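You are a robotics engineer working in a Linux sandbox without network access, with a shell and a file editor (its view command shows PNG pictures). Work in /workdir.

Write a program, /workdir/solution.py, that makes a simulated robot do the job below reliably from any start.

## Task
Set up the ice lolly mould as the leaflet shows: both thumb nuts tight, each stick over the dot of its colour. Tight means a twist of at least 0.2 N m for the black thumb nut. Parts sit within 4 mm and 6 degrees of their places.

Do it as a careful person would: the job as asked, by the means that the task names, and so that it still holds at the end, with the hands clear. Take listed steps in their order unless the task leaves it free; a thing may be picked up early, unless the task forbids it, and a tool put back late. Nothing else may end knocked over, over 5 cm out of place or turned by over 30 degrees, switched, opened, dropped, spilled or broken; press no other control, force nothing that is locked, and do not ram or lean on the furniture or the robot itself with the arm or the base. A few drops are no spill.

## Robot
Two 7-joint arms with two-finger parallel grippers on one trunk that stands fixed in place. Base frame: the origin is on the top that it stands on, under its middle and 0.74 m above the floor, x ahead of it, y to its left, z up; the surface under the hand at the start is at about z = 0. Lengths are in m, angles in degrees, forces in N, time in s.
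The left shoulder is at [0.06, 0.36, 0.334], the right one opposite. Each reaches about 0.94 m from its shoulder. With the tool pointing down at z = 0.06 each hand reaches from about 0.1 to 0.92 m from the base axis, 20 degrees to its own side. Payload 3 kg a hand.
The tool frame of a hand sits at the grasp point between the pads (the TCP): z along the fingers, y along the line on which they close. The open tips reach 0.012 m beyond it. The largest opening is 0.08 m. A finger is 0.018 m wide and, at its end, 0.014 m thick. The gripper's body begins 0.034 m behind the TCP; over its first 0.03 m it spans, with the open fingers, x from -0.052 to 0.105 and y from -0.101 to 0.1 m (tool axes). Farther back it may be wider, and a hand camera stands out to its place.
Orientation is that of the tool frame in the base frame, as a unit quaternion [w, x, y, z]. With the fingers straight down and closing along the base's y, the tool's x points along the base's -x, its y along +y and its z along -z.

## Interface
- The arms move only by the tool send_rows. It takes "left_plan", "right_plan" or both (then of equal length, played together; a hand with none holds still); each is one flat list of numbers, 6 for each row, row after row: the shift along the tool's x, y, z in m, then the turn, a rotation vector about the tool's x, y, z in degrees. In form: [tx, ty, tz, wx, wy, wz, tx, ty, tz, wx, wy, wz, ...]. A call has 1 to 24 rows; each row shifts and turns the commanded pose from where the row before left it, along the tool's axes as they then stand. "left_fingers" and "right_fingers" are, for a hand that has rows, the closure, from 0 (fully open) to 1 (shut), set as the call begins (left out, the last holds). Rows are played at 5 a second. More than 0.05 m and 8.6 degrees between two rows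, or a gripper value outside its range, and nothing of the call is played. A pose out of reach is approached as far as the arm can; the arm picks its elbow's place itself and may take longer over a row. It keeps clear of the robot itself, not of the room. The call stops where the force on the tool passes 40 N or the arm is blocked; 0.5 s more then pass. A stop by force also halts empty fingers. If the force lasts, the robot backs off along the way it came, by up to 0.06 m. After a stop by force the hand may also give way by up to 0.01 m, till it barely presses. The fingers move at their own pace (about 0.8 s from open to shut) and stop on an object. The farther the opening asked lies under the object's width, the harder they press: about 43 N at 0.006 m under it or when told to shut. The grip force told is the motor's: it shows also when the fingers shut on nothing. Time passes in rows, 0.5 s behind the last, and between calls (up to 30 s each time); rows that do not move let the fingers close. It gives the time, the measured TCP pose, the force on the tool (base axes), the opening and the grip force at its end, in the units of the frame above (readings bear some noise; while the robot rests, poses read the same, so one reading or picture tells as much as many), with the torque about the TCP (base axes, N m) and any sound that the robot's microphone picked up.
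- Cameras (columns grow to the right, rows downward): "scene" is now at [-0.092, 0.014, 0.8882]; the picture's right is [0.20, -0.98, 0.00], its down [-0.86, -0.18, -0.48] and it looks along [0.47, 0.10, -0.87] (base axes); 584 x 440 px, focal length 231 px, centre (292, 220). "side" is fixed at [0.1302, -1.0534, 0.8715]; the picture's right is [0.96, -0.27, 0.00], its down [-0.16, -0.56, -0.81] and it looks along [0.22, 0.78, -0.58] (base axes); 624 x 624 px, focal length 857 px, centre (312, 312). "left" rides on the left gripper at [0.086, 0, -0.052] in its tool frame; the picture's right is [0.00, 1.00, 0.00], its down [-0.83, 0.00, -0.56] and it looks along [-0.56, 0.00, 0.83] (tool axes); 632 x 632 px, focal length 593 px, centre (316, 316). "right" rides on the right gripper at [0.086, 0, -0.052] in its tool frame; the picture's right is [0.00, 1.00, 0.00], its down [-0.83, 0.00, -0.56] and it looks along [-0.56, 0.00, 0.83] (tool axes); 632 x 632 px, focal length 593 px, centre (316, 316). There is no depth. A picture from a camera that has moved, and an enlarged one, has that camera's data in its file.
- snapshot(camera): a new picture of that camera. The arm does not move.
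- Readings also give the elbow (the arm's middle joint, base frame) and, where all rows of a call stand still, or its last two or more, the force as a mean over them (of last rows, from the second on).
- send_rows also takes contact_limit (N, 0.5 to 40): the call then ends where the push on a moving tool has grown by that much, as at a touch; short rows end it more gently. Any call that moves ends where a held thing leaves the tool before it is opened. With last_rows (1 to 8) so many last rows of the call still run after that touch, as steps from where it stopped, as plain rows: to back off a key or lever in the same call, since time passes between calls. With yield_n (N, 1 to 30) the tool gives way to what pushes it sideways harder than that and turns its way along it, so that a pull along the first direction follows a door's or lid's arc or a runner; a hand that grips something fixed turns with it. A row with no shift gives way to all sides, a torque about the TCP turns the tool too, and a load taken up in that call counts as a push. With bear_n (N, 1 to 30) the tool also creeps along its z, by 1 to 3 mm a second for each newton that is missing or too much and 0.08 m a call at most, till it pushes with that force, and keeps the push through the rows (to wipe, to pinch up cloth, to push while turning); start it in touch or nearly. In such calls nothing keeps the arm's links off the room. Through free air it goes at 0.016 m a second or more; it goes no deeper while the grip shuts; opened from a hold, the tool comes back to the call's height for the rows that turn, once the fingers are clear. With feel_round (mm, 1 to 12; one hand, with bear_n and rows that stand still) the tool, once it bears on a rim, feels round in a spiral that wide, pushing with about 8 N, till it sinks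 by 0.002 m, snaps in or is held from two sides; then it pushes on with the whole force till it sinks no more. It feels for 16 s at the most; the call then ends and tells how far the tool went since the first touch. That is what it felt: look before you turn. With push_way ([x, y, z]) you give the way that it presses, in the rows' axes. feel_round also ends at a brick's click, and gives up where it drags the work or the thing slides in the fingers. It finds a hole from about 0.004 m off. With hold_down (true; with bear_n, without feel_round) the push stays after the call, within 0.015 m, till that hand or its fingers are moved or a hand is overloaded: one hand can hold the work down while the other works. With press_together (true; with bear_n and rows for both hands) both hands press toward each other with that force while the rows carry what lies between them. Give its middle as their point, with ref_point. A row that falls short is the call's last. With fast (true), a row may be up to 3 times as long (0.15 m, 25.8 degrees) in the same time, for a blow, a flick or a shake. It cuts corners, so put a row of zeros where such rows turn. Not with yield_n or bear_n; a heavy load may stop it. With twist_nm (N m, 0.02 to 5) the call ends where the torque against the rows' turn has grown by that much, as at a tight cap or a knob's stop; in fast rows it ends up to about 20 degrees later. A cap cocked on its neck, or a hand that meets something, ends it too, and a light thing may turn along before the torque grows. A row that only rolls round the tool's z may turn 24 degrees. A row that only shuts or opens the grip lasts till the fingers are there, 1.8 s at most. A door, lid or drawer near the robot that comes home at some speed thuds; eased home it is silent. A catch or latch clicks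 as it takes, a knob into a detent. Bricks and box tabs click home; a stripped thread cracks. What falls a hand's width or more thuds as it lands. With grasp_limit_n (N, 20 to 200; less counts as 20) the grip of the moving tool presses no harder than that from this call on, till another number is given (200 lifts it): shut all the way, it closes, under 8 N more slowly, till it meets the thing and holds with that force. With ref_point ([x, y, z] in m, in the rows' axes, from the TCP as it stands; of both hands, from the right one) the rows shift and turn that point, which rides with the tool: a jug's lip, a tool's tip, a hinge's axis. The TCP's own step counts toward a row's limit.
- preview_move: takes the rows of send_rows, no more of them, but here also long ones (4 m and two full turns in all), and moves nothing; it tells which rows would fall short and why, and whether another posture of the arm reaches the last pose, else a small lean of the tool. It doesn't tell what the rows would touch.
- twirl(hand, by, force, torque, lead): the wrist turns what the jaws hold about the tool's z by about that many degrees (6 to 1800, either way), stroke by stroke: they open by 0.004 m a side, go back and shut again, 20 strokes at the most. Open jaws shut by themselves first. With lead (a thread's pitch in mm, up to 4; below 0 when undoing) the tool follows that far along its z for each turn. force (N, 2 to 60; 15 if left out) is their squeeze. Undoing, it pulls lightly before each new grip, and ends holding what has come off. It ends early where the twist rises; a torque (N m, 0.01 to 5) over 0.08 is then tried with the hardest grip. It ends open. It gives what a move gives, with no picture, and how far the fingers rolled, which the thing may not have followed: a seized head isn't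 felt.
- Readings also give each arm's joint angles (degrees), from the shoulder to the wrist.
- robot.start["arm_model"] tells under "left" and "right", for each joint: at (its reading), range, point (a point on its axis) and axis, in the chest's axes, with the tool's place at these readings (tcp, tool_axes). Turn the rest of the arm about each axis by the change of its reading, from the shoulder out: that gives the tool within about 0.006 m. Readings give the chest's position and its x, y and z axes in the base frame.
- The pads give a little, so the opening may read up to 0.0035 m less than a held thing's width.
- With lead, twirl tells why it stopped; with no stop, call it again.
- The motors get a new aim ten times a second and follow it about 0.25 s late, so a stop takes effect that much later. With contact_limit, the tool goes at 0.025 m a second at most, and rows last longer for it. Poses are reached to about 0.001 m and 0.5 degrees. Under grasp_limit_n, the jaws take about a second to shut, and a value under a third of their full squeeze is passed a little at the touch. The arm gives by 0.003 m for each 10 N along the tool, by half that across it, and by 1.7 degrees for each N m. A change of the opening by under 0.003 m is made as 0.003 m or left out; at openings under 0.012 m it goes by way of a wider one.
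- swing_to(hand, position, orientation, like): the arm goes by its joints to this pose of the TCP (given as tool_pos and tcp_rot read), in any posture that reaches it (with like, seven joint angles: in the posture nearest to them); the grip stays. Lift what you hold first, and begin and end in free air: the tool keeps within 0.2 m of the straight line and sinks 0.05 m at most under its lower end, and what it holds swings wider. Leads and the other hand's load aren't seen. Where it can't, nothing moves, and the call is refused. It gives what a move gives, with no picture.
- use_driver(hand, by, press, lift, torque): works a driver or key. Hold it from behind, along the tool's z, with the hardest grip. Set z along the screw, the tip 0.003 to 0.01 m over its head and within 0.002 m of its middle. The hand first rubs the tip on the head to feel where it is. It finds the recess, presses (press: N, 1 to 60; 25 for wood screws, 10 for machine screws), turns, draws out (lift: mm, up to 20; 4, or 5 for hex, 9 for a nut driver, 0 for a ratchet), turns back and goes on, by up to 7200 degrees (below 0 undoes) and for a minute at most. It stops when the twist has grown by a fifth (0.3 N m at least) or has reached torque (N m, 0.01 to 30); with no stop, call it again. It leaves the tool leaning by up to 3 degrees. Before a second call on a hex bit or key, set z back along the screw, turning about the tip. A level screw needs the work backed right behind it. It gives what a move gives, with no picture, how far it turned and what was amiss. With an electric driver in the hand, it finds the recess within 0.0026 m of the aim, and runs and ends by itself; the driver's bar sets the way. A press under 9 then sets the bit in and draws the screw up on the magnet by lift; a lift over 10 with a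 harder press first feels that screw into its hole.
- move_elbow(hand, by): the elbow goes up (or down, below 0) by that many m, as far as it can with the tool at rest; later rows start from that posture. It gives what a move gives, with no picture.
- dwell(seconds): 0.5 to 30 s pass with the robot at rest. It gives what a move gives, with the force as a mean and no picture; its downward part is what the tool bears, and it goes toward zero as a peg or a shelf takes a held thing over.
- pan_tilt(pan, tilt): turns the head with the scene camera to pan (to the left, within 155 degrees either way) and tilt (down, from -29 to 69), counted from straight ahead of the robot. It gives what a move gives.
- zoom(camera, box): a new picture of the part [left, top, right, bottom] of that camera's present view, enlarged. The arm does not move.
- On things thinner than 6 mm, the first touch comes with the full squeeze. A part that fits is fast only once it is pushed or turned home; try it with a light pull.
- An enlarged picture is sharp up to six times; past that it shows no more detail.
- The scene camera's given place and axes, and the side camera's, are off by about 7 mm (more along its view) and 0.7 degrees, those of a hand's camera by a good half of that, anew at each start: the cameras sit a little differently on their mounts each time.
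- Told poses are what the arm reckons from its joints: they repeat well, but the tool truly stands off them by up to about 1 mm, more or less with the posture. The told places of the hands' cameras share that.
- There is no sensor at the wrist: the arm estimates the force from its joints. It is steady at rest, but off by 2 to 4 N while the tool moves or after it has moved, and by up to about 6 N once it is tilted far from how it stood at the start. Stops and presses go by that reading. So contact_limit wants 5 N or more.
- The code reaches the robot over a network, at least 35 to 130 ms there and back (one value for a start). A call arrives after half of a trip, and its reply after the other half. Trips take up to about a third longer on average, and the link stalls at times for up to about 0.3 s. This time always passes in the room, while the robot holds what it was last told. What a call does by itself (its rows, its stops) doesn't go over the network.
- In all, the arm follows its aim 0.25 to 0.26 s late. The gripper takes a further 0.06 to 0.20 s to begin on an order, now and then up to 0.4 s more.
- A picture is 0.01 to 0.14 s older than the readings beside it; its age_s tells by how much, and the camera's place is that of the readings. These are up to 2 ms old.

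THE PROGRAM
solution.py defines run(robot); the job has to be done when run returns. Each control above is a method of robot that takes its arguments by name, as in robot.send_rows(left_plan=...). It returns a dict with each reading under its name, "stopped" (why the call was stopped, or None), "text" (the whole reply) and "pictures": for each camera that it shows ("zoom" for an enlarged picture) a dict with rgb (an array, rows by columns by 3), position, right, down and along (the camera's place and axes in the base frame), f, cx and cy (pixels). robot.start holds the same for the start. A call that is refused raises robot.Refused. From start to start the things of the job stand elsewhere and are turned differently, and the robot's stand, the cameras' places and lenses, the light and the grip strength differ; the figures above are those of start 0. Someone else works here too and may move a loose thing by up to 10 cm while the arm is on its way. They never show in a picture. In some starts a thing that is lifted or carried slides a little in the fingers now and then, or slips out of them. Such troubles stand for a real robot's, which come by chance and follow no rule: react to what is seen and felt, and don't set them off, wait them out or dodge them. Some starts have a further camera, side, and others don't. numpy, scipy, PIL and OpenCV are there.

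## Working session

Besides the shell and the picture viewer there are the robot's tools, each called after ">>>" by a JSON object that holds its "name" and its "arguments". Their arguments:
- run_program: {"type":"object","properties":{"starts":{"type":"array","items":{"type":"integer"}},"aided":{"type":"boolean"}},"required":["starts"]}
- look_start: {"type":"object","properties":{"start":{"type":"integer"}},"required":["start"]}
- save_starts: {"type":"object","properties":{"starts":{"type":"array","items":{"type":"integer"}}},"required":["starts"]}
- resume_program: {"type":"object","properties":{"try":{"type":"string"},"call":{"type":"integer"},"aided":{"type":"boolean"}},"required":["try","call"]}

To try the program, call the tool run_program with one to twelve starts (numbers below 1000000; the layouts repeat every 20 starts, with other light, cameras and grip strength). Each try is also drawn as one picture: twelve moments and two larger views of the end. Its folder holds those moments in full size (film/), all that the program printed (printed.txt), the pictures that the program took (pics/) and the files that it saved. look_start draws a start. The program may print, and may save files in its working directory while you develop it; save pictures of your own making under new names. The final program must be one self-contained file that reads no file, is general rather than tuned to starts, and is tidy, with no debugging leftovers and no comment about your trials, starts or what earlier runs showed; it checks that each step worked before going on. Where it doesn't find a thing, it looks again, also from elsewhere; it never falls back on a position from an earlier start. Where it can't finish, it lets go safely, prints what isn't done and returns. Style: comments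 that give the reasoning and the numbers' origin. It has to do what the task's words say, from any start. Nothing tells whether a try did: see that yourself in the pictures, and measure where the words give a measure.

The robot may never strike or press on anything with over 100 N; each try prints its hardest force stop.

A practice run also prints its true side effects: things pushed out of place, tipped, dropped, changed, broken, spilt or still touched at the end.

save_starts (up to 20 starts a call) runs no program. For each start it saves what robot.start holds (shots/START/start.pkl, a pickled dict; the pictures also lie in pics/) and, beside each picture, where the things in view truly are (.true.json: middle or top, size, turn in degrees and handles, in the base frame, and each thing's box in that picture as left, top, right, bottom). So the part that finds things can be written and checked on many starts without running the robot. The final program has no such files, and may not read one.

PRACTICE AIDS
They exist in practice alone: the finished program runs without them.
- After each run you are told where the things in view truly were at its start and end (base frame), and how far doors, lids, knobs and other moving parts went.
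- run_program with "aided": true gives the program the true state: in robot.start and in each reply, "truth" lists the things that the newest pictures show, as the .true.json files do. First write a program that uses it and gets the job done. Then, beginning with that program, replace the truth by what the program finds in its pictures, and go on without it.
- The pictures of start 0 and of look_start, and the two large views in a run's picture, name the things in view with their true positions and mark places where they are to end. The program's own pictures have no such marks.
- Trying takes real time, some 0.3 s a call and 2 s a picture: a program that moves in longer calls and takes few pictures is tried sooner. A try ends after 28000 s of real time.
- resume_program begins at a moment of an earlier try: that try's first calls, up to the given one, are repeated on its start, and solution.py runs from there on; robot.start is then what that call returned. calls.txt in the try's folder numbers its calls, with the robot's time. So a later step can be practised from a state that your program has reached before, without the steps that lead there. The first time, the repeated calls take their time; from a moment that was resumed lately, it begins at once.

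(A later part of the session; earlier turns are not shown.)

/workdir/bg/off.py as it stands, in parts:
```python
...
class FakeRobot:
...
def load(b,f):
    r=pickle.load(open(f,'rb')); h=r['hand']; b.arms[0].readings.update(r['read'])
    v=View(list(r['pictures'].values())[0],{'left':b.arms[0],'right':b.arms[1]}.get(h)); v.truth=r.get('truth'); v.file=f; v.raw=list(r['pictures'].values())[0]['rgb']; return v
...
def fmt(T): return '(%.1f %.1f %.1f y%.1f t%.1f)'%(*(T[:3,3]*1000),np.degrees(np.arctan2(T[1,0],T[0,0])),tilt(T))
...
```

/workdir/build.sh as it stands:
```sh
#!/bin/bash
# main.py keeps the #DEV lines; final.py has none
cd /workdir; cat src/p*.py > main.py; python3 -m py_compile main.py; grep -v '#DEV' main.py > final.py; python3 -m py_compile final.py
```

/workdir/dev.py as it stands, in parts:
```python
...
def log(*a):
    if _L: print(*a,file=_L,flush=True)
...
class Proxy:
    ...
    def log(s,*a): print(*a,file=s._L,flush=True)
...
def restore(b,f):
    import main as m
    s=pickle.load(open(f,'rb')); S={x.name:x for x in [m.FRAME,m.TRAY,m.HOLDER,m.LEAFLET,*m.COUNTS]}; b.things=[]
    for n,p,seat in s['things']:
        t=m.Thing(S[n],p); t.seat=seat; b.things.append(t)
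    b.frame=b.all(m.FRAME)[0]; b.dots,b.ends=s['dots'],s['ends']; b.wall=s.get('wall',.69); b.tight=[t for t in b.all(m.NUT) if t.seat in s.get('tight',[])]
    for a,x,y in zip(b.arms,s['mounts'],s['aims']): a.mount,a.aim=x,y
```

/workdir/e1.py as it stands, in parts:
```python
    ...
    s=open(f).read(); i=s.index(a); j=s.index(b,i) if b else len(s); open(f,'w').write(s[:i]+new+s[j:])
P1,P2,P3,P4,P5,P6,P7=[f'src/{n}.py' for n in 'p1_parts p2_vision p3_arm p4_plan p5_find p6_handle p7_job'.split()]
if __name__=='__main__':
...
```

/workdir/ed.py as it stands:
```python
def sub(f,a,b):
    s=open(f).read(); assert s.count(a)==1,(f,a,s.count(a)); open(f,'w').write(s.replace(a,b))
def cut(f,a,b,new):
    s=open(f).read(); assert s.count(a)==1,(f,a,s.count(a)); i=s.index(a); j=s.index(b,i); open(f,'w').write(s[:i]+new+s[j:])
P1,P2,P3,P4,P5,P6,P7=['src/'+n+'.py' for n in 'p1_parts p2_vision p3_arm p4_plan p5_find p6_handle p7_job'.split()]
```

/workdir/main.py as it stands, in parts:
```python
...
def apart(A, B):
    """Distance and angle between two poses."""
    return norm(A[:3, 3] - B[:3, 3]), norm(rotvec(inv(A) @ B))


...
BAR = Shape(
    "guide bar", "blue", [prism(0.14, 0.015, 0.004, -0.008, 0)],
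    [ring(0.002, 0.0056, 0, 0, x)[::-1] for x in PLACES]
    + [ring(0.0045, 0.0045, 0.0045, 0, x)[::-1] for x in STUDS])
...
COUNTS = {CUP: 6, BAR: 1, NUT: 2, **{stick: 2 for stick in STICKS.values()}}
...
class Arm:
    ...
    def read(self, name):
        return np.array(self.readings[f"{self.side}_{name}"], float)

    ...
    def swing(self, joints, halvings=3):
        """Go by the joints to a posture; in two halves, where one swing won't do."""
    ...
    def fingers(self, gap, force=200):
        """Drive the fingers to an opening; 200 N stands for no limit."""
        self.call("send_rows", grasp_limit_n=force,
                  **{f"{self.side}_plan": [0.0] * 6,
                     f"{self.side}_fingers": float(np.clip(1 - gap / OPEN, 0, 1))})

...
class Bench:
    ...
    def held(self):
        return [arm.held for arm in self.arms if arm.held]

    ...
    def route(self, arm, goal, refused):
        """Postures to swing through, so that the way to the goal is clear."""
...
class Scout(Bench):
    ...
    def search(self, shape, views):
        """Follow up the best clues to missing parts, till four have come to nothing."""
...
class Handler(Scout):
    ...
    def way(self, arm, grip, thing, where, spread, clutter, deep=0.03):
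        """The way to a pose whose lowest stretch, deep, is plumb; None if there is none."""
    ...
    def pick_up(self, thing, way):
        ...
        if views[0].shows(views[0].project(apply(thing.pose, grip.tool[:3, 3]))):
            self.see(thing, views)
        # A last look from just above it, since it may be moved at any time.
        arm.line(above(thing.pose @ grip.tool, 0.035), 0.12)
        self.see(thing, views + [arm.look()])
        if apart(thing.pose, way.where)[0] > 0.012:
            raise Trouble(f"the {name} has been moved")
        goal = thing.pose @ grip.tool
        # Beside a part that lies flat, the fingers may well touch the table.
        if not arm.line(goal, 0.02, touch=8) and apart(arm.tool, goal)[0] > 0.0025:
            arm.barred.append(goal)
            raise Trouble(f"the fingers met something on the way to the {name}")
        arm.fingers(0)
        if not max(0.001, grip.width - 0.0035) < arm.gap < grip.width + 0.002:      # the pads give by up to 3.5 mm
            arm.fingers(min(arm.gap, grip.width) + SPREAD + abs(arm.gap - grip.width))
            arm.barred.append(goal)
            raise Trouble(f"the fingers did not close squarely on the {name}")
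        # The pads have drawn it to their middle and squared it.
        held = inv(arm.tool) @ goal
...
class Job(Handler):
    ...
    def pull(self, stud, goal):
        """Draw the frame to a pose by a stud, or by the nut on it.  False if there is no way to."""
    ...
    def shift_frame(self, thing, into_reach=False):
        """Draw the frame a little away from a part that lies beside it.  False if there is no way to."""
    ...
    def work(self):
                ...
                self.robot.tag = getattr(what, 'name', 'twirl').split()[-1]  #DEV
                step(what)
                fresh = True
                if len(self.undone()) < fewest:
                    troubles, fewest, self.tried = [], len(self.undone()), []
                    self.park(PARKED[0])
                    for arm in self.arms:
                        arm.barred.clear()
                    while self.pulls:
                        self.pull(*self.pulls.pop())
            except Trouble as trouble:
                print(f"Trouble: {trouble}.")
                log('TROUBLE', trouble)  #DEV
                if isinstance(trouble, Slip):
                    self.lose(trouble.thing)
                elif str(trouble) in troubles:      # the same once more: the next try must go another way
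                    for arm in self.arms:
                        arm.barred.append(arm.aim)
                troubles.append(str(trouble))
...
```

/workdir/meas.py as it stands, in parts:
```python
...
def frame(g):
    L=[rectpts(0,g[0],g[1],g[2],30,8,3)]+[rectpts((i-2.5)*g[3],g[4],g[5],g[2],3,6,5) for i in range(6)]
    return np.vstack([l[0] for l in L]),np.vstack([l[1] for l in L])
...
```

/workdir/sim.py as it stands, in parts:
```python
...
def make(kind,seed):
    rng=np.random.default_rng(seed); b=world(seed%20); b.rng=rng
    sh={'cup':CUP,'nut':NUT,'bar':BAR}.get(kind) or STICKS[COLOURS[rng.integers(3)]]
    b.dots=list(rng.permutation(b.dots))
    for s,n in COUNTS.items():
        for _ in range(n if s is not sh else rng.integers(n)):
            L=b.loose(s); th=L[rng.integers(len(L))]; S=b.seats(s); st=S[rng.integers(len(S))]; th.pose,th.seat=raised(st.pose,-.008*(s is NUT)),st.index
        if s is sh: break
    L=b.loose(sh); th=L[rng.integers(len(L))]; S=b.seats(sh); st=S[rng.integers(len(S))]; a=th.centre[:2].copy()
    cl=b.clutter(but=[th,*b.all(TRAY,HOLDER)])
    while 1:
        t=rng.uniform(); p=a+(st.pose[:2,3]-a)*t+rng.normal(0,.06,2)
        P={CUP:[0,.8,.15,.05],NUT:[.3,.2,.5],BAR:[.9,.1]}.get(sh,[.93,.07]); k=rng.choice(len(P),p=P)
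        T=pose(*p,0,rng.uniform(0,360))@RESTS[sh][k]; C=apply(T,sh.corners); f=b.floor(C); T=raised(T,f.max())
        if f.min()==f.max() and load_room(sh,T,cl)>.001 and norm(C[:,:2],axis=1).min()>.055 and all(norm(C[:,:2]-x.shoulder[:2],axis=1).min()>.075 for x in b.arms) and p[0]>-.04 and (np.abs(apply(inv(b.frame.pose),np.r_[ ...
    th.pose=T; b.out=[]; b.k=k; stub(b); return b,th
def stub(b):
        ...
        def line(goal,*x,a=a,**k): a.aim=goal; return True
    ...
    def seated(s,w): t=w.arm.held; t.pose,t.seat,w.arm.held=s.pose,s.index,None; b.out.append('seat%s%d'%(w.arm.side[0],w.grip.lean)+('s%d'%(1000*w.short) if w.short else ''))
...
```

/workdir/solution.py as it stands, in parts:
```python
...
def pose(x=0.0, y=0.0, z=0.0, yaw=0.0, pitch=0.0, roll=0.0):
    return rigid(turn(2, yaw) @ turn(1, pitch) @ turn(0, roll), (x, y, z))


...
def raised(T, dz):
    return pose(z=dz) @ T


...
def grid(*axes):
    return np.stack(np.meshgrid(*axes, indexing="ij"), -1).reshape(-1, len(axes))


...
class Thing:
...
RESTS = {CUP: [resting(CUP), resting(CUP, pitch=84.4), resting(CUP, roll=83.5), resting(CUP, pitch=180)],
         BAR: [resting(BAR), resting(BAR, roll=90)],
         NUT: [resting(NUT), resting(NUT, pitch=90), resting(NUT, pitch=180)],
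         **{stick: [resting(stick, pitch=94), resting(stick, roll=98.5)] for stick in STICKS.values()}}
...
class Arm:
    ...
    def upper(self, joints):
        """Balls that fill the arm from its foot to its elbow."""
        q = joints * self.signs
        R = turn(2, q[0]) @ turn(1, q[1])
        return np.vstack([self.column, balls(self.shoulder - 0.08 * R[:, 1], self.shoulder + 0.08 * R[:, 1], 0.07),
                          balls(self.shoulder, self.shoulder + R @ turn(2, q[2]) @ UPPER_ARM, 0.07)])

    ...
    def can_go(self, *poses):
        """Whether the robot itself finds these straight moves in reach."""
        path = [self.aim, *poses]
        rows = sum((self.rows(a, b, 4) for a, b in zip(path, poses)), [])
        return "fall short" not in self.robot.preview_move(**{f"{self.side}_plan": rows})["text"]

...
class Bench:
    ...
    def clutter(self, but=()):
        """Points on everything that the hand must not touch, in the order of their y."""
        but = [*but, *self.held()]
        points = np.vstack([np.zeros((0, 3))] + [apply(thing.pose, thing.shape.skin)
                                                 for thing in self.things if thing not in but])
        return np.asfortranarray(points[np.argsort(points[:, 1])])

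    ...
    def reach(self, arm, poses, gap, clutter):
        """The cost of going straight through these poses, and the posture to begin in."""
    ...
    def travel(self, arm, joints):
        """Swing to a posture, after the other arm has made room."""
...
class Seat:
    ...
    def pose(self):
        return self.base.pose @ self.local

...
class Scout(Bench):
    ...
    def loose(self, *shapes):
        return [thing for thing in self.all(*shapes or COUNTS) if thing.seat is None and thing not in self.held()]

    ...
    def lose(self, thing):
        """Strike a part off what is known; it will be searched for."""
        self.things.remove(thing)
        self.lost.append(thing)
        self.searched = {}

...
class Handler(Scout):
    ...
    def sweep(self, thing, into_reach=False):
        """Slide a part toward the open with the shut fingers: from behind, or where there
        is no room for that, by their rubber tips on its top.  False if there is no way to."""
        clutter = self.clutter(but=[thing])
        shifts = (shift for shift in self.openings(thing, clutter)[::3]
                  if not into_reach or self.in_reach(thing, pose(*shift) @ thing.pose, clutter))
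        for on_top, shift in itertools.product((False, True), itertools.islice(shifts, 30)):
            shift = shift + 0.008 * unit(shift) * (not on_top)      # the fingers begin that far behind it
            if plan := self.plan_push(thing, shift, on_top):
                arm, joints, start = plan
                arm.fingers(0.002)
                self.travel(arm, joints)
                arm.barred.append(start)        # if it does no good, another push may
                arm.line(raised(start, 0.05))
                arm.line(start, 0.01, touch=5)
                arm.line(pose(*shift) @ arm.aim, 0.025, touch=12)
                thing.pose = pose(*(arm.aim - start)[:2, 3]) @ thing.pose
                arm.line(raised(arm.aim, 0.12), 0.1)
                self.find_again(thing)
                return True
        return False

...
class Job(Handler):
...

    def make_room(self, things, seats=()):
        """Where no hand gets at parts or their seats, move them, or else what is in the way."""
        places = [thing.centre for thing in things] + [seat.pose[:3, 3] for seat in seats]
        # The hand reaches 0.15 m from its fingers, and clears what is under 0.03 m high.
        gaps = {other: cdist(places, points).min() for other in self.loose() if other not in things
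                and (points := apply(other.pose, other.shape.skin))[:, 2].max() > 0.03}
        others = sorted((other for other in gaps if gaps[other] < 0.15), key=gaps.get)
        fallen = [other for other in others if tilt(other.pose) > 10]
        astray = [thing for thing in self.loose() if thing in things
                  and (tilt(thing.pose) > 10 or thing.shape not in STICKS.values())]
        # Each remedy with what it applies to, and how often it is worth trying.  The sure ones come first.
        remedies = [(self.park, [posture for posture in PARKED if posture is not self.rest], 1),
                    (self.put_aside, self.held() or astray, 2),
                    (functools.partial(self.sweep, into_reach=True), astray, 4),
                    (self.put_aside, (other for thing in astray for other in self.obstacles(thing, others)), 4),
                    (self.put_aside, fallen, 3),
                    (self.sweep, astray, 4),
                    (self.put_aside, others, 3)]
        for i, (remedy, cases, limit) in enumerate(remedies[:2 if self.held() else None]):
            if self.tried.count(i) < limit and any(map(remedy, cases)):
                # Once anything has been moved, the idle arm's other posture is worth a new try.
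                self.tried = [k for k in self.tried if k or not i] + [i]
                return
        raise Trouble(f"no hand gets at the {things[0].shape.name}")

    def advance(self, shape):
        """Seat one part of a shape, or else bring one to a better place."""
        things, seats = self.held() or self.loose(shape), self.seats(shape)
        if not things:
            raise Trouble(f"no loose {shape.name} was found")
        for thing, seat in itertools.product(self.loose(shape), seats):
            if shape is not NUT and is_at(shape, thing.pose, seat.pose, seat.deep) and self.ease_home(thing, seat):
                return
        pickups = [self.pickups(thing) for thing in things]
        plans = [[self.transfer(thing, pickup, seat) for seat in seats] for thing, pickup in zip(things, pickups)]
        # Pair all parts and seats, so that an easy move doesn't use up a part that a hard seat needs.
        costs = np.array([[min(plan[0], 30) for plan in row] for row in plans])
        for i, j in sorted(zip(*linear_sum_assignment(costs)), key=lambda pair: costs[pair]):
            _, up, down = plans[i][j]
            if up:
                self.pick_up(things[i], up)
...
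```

View /workdir/v/a.png

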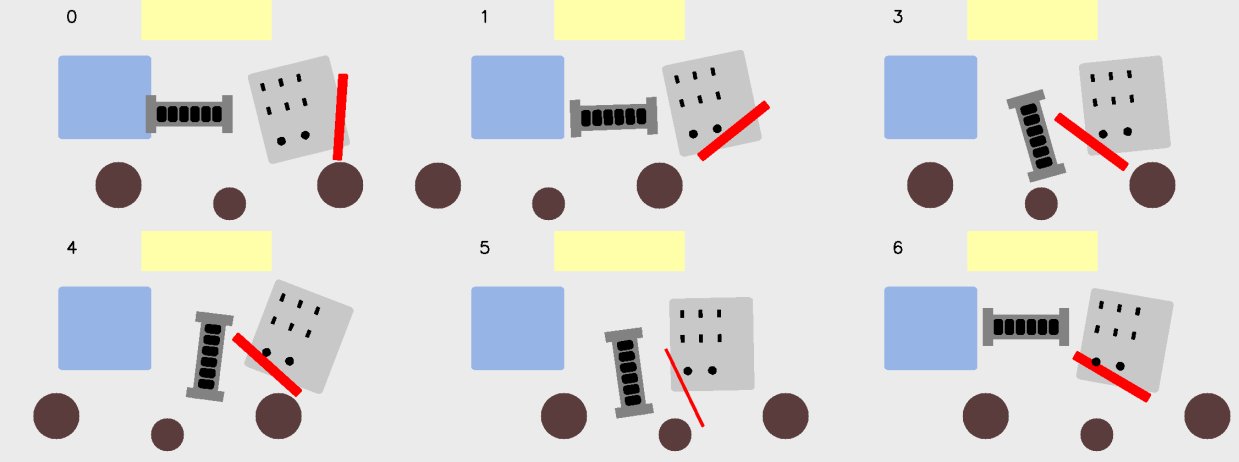

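```bash
cd /workdir && export OMP_NUM_THREADS=1; sed -i 's/C=apply(T,sh.corners); f=b.floor(C)/C=apply(T,sh.skin); f=b.floor(C)/' sim.py; (timeout 550 python3 sim.py bar 0 30 > sim_bar.txt 2>&1 &) ; ./ln 030_start113 286 310 | grep -v "swing_to\|snapshot" | cut -c1-200 | tail -22;  ./ln 030_start113 340 349 | grep -v "swing_to\|snapshot" | cut -c1-200 | tail -9; ./ln 030_start111 376 387 | grep -v "swing_to\|snapshot" | cut -c1-200 | tail -10; grep -h "DETOUR cup" runs/030_start113/log.txt | cut -c1-200
```

```text
base frame (351.1 -16.3 0.0 y10.7 t0.0) (351.1 -16.3 -0.0 y10.7 t0.1) 0.99
miss [0.2  0.21 0.13]
#294 531.4 rows r {'contact_limit': 6} p[0.3338 -0.0189 0.1491] F[0.3 0.9 1.4] g0.0449/32.0 q[51 1 0 149 0 30 40]
entry (0 0) 8.0
#295 534.8 rows r {'contact_limit': 6} p[0.3339 -0.0194 0.0916] F[1.0 -0.9 2.6] g0.0449/31.9 q[51 10 0 149 0 20 41] !! stopped in row 12 (right hand)
lowered (0.4 0.1 0.5 y0.3 t0.2)
#296 536.0 rows r {'lim': 200 'fingers': 0.325} p[0.3339 -0.0194 0.0915] F[0.7 -0.4 2.3] g0.0541/0.0 q[51 10 0 149 0 20 41]
#297 537.1 rows r  p[0.3339 -0.0193 0.1219] F[0.8 0.4 -1.4] g0.0541/0.0 q[51 5 0 150 0 25 41]
#298 538.5 rows r  p[0.3331 -0.0202 0.2332] F[0.1 1.5 -1.0] g0.0541/0.1 q[50 -11 1 147 0 44 40]
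#299 539.3 rows r  p[0.3333 -0.02 0.2328] F[0.1 1.5 -1.1] g0.0541/0.0 q[50 -11 1 147 0 44 40]
sits cup (-0.3 0.3 0.3 y0.3 t0.7) 1.0
DETOUR cup right 13.2 13.0 0 True (-11.6 16.4 -14.5 y-120.0 t90.0) (417.6 61.7 27.2 y-61.9 t83.5) (420.0 160.8 16.0 y90.0 t84.4)
#301 543.7 rows r {'lim': 200 'fingers': 0.762} p[0.3333 -0.02 0.2327] F[-0.2 1.7 -1.3] g0.019/0.1 q[50 -11 1 147 0 44 41]
#303 547.3 rows r  p[0.4252 0.0903 0.1978] F[2.9 -1.5 3.4] g0.019/0.1 q[70 38 -6 90 -39 97 -46]
see cup (417.6 61.7 27.2 y-61.9 t83.5) (416.3 62.1 27.5 y-62.9 t83.5) 0.85 True
#305 549.0 rows r  p[0.4247 0.0913 0.0827] F[4.6 -0.7 4.3] g0.019/0.0 q[69 51 -5 86 -38 91 -40]
#306 549.7 rows r  p[0.4246 0.091 0.0825] F[4.8 -0.4 4.3] g0.019/0.0 q[68 51 -5 86 -38 90 -40]
see cup (416.3 62.1 27.2 y-62.9 t83.5) (416.5 61.9 25.8 y-62.6 t83.5) 0.79 True
 both (416.3 62.0 26.2 y-62.7 t83.5)
#308 552.5 rows r {'contact_limit': 8} p[0.4212 0.0898 0.0517] F[4.0 0.9 4.3] g0.019/0.1 q[70 54 -6 85 -36 88 -39] !! stopped in row 9 (right hand)
TROUBLE the fingers met something on the way to the cup
#310 553.9 rows r  p[0.4251 0.0914 0.0861] F[3.8 0.9 2.8] g0.019/0.1 q[69 50 -6 86 -37 90 -41]
#343 611.1 rows l  p[0.4075 0.1562 0.2044] F[0.4 0.0 -3.0] g0.019/0.0 q[61 -20 -32 164 46 15 -76]
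see cup (416.3 62.0 27.2 y-62.7 t83.5) (418.2 59.8 26.7 y-60.0 t83.5) 0.75 True
#345 612.9 rows l  p[0.4281 0.0867 0.0887] F[-1.2 0.6 -1.9] g0.019/0.1 q[83 18 -42 145 106 26 -115]
#346 613.7 rows l  p[0.4278 0.0869 0.089] F[-1.2 0.7 -1.9] g0.019/0.0 q[83 18 -42 145 106 26 -115]
see cup (418.2 59.8 27.2 y-60.0 t83.5) (417.8 61.8 28.5 y-59.8 t83.6) 0.74 True
 both (417.9 61.4 28.2 y-59.8 t83.6)
#348 616.4 rows l {'contact_limit': 8} p[0.4249 0.0867 0.0574] F[0.3 -0.2 -0.4] g0.019/0.1 q[81 25 -40 143 113 30 -120] !! stopped in row 9 (left hand)
TROUBLE the fingers met something on the way to the cup
DETOUR cup right 12.0 12.6 0 True (-7.6 -23.3 -14.5 y-60.0 t90.0) (274.7 42.5 16.0 y-161.3 t84.4) (150.0 60.8 16.0 y90.0 t84.4)
#379 637.0 rows r {'lim': 200 'fingers': 0.762} p[0.2661 -0.1022 0.2361] F[1.7 0.4 -0.3] g0.0192/0.1 q[35 -5 11 139 10 86 10]
#381 639.5 rows r  p[0.2726 0.1461 0.1822] F[1.6 -0.6 0.3] g0.0192/0.0 q[69 26 3 103 -15 79 -32]
see cup (274.7 42.5 16.0 y-161.3 t84.4) (274.1 43.3 16.7 y-161.9 t84.4) 0.79 True
#383 641.4 rows r  p[0.2832 0.0766 0.0672] F[1.5 -0.3 0.3] g0.0192/0.1 q[66 30 2 118 -18 61 -29]
#384 642.2 rows r  p[0.2833 0.0768 0.0676] F[1.5 -0.4 0.3] g0.0192/0.0 q[66 30 2 118 -18 61 -29]
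see cup (274.1 43.3 16.0 y-161.9 t84.4) (274.0 42.5 15.7 y-160.1 t84.4) 0.71 True
 both (274.2 42.7 17.1 y-160.9 t84.4)
#386 645.0 rows r {'contact_limit': 8} p[0.2798 0.0766 0.0358] F[0.8 -0.2 2.5] g0.0192/0.2 q[66 33 2 118 -20 57 -28] !! stopped in row 9 (right hand)
TROUBLE the fingers met something on the way to the cup
DETOUR cup right 2.0 1.2 -10 True (0.0 0.0 -11.0 y90.0 t0.0) (190.4 283.8 81.9 y74.5 t0.0) (390.0 120.0 82.0 y150.0 t0.0)
DETOUR cup right 13.2 13.0 0 True (-11.6 16.4 -14.5 y-120.0 t90.0) (417.6 61.7 27.2 y-61.9 t83.5) (420.0 160.8 16.0 y90.0 t84.4)
DETOUR cup left 13.2 14.8 0 True (-12.3 18.6 -14.5 y30.0 t90.0) (416.3 62.0 27.2 y-62.7 t83.5) (420.0 160.8 16.0 y90.0 t84.4)
DETOUR cup right 17.3 14.0 0 True (-12.3 18.6 -14.5 y30.0 t90.0) (417.9 61.4 27.2 y-59.8 t83.5) (420.0 160.8 16.0 y90.0 t84.4)
DETOUR cup left 14.6 16.2 0 True (-11.6 16.4 -14.5 y-120.0 t90.0) (417.9 60.1 27.2 y-60.8 t83.5) (420.0 160.8 16.0 y90.0 t84.4)
DETOUR cup right 12.0 12.0 0 True (-1.9 23.2 -14.5 y-165.0 t90.0) (418.4 59.2 27.2 y-59.3 t83.5) (319.3 150.0 27.2 y-90.0 t83.5)
DETOUR cup left 5.4 3.9 -50 True (0.0 0.0 -11.0 y-90.0 t0.0) (474.6 324.2 47.2 y99.2 t83.5) (240.0 60.0 82.0 y-90.0 t0.0)
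DETOUR cup right 4.1 2.5 -30 True (0.0 0.0 -11.0 y-90.0 t0.0) (319.7 151.2 27.2 y-89.4 t83.5) (330.0 60.0 82.0 y-60.0 t0.0)
```

```bash
cd /workdir && export OMP_NUM_THREADS=1; cat > e2.py <<'E'
from ed import *
sub(P6,"""        # Beside a part that lies flat, the fingers may well touch the table.
        if not arm.line(goal, 0.02, touch=8) and apart(arm.tool, goal)[0] > 0.0025:
""","""        # Beside a part that lies flat the fingers may well touch the table, and beside a thin rim the part.
        if not arm.line(goal, 0.02, touch=8) and apart(arm.tool, goal)[0] > (0.0025 if grip.width > 0.005 else 0.006):
""")
E
python3 e2.py; ./ln 030_start116 76 600 | grep  "INSPECT\|PUSH\|TROUBLE\|DETOUR\|^see cup.* t[5-9]" | cut -c1-170; echo;  ./ln 030_start107 400 1000 | grep  "INSPECT\|PUSH\|TROUBLE\|DETOUR\|INJECT" | cut -c1-150 | head -30
```

```text
TROUBLE the cup slipped out of the fingers
INSPECT cup [ 240. -118.   45.] 3 (324.2 -150.6 12.6 y-5.4 t88.0) 0.78
INSPECT cup [ 205. -193.   41.] 3 (139.4 -235.4 17.0 y-156.6 t83.4) 0.76
INSPECT green stick [ 270. -629.   20.] 3 (274.5 -602.8 105.7 y80.1 t2.9) 0.89
INSPECT green stick [ 355. -637.   20.] 3 (352.9 -617.3 106.0 y80.0 t3.0) 0.91
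DETOUR cup left 6.0 6.9 -90 True (0.0 0.0 -60.0 y0.0 t0.0) (139.4 -235.5 16.0 y-169.2 t84.4) (510.0 210.8 16.0 y90.0 t84.4)
see cup (139.4 -235.5 16.0 y-169.2 t84.4) (138.9 -235.1 16.0 y-169.0 t84.4) 0.8 True
see cup (138.9 -235.1 16.0 y-169.1 t84.4) (138.6 -234.9 16.4 y-168.8 t84.4) 0.73 True
INSPECT cup [510. 170.  20.] 3 (511.6 207.7 16.8 y-176.4 t92.4) 0.64
DETOUR cup left 12.0 13.7 0 True (-11.6 16.4 -14.5 y60.0 t90.0) (511.6 207.7 16.8 y-176.4 t92.4) (459.6 295.3 16.0 y120.0 t84.4)
see cup (511.6 207.7 16.8 y-176.4 t92.4) (511.1 208.1 16.0 y-174.2 t92.4) 0.7 True
see cup (511.1 208.1 16.0 y-174.2 t92.4) (510.5 208.6 13.9 y-173.1 t92.4) 0.47 True
see cup (511.1 208.1 16.0 y-174.2 t92.4) (510.5 208.6 13.9 y-173.1 t92.4) 0.47 True
TROUBLE the cup is not where it was
INSPECT cup [512. 167.  20.] 3 (510.7 209.4 14.3 y155.8 t88.7) 0.76
DETOUR cup left 4.2 3.0 -40 True (0.0 0.0 -11.0 y0.0 t0.0) (510.7 209.4 14.3 y155.8 t88.7) (240.0 -100.0 82.0 y-150.0 t0.0)
see cup (510.7 209.4 14.3 y155.8 t88.7) (511.6 209.3 11.6 y154.6 t88.7) 0.87 True
see cup (511.6 209.3 11.6 y154.6 t88.7) (512.6 209.6 11.2 y154.0 t88.7) 0.62 True
PUSH cup left True True [-97.  26.   0.] (284.8 -162.0 26.7 y-0.0 t155.0)
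INSPECT cup [ 188. -136.   20.] 3 (271.6 -148.6 71.2 y21.6 t27.7) 0.3
TROUBLE no loose cup was found
INSPECT cup [ 188. -136.   20.] 3 (267.8 -148.3 76.1 y32.2 t26.9) 0.31
INSPECT cup [ 276. -161.   20.] 3 (318.0 -148.8 15.7 y-177.0 t84.9) 0.82
PUSH cup left True True [-90.   0.   0.] (278.7 -160.0 26.7 y180.0 t155.0)
INSPECT cup [ 189. -160.   20.] 3 (273.1 -151.1 70.4 y18.6 t27.6) 0.4
TROUBLE no loose cup was found
INSPECT cup [ 275. -164.   20.] 3 (314.9 -148.8 13.9 y16.6 t85.3) 0.76
INSPECT green stick [ 355. -637.   20.] 3 (352.8 -617.3 106.1 y-100.2 t2.8) 0.91
PUSH cup left True True [-90.   0.   0.] (275.8 -160.8 26.8 y-30.0 t135.0)
INSPECT cup [ 186. -161.   20.] 3 (294.7 -149.2 16.4 y-179.6 t84.9) 0.79
DETOUR cup left 8.9 6.9 -90 True (0.0 0.0 -60.0 y180.0 t0.0) (294.7 -149.3 16.0 y-164.1 t84.4) (510.0 210.8 16.0 y-90.0 t84.4)
see cup (294.7 -149.3 16.0 y-164.1 t84.4) (295.0 -149.4 16.2 y-164.0 t84.4) 0.84 True
see cup (295.0 -149.4 16.0 y-164.0 t84.4) (295.6 -149.3 16.1 y-164.5 t84.4) 0.8 True
INSPECT cup [510. 170.  20.] 3 (510.0 208.0 24.5 y58.6 t75.5) 0.63
see cup (510.0 208.0 24.5 y58.6 t75.5) (508.1 213.4 24.1 y61.6 t75.5) 0.77 True
see cup (508.1 213.4 24.1 y61.6 t75.5) (508.2 208.4 23.9 y60.6 t75.6) 0.61 True
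TROUBLE the cup slipped out of the fingers

INSPECT cup [146. 152.  43.] 3 (144.1 149.9 82.8 y163.6 t1.4) 0.96
INSPECT cup [146. 151.  43.] 3 (173.2 200.6 30.6 y152.0 t80.4) 0.27
INSPECT cup [ 386. -130.   20.] 3 (424.9 -142.8 16.0 y-96.2 t89.4) 0.8
DETOUR yellow stick left 5.7 5.3 -45 False (0.0 0.0 -26.0 y0.0 t0.0) (369.8 -210.5 106.9 y-89.4 t2.7) (150.0 219.1 2.8 y90.0 t94.0)
INSPECT yellow stick [150. 270.  20.] 3 (151.5 219.6 3.5 y-141.4 t94.1) 0.96
PUSH cup left True True [57. 57.  0.] (385.8 -130.8 30.2 y120.0 t155.0)
INSPECT cup [442. -74.  20.] 3 (426.2 -141.3 16.6 y-110.8 t90.3) 0.78
PUSH cup left True True [55. 95.  0.] (386.9 -129.8 28.9 y-0.0 t180.0)
INSPECT cup [442. -35.  20.] 3 (350.7 -83.6 23.3 y-107.2 t92.8) 0.31
TROUBLE no loose cup was found
INSPECT cup [ 390. -129.   20.] 3 (428.8 -141.6 14.9 y-88.3 t89.5) 0.78
PUSH cup left True True [49. 49.  0.] (389.7 -129.3 26.5 y-30.0 t180.0)
INSPECT cup [439. -80.  20.] 3 (433.0 -140.2 15.9 y-128.4 t91.1) 0.83
DETOUR cup right 12.2 13.2 0 True (-11.9 17.3 -14.5 y45.0 t90.0) (433.0 -140.2 15.9 y-128.4 t91.1) (474.7 -500.4 16.0 y-150.0 t84.4)
INSPECT cup [ 510. -480.   20.] 3 (473.9 -499.1 15.2 y-137.6 t85.6) 0.77
DETOUR cup right 4.8 2.7 -40 True (0.0 0.0 -11.0 y0.0 t0.0) (474.0 -499.1 16.0 y-151.1 t84.4) (390.0 -90.0 82.0 y-120.0 t0.0)
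INJECT n (321.4 -66.7 182.3 y-48.8 t179.6)
TROUBLE the thumb nut slipped out of the fingers
INSPECT thumb nut [322. -68.  30.] 3 (271.3 -35.4 117.6 y27.1 t70.8) 0.36
INSPECT thumb nut [335.  -3.  20.] 3 (281.4 -55.7 90.5 y-146.7 t176.1) 0.29
INSPECT thumb nut [255.   3.  20.] 3 (276.3 13.2 89.3 y-170.0 t58.4) 0.28
INSPECT thumb nut [248. -97.  20.] 3 (298.5 -128.9 92.4 y-86.4 t57.9) 0.28
TROUBLE no loose thumb nut was found
INSPECT thumb nut [342.  96.  20.] 3 (389.5 82.4 138.8 y-9.5 t127.3) 0.1
INSPECT thumb nut [263. 102.  20.] 3 (290.7 90.3 82.4 y26.7 t29.3) 0.12
INSPECT thumb nut [ 222. -158.   24.] 3 (276.9 -126.1 102.4 y-103.4 t27.6) 0.26
```

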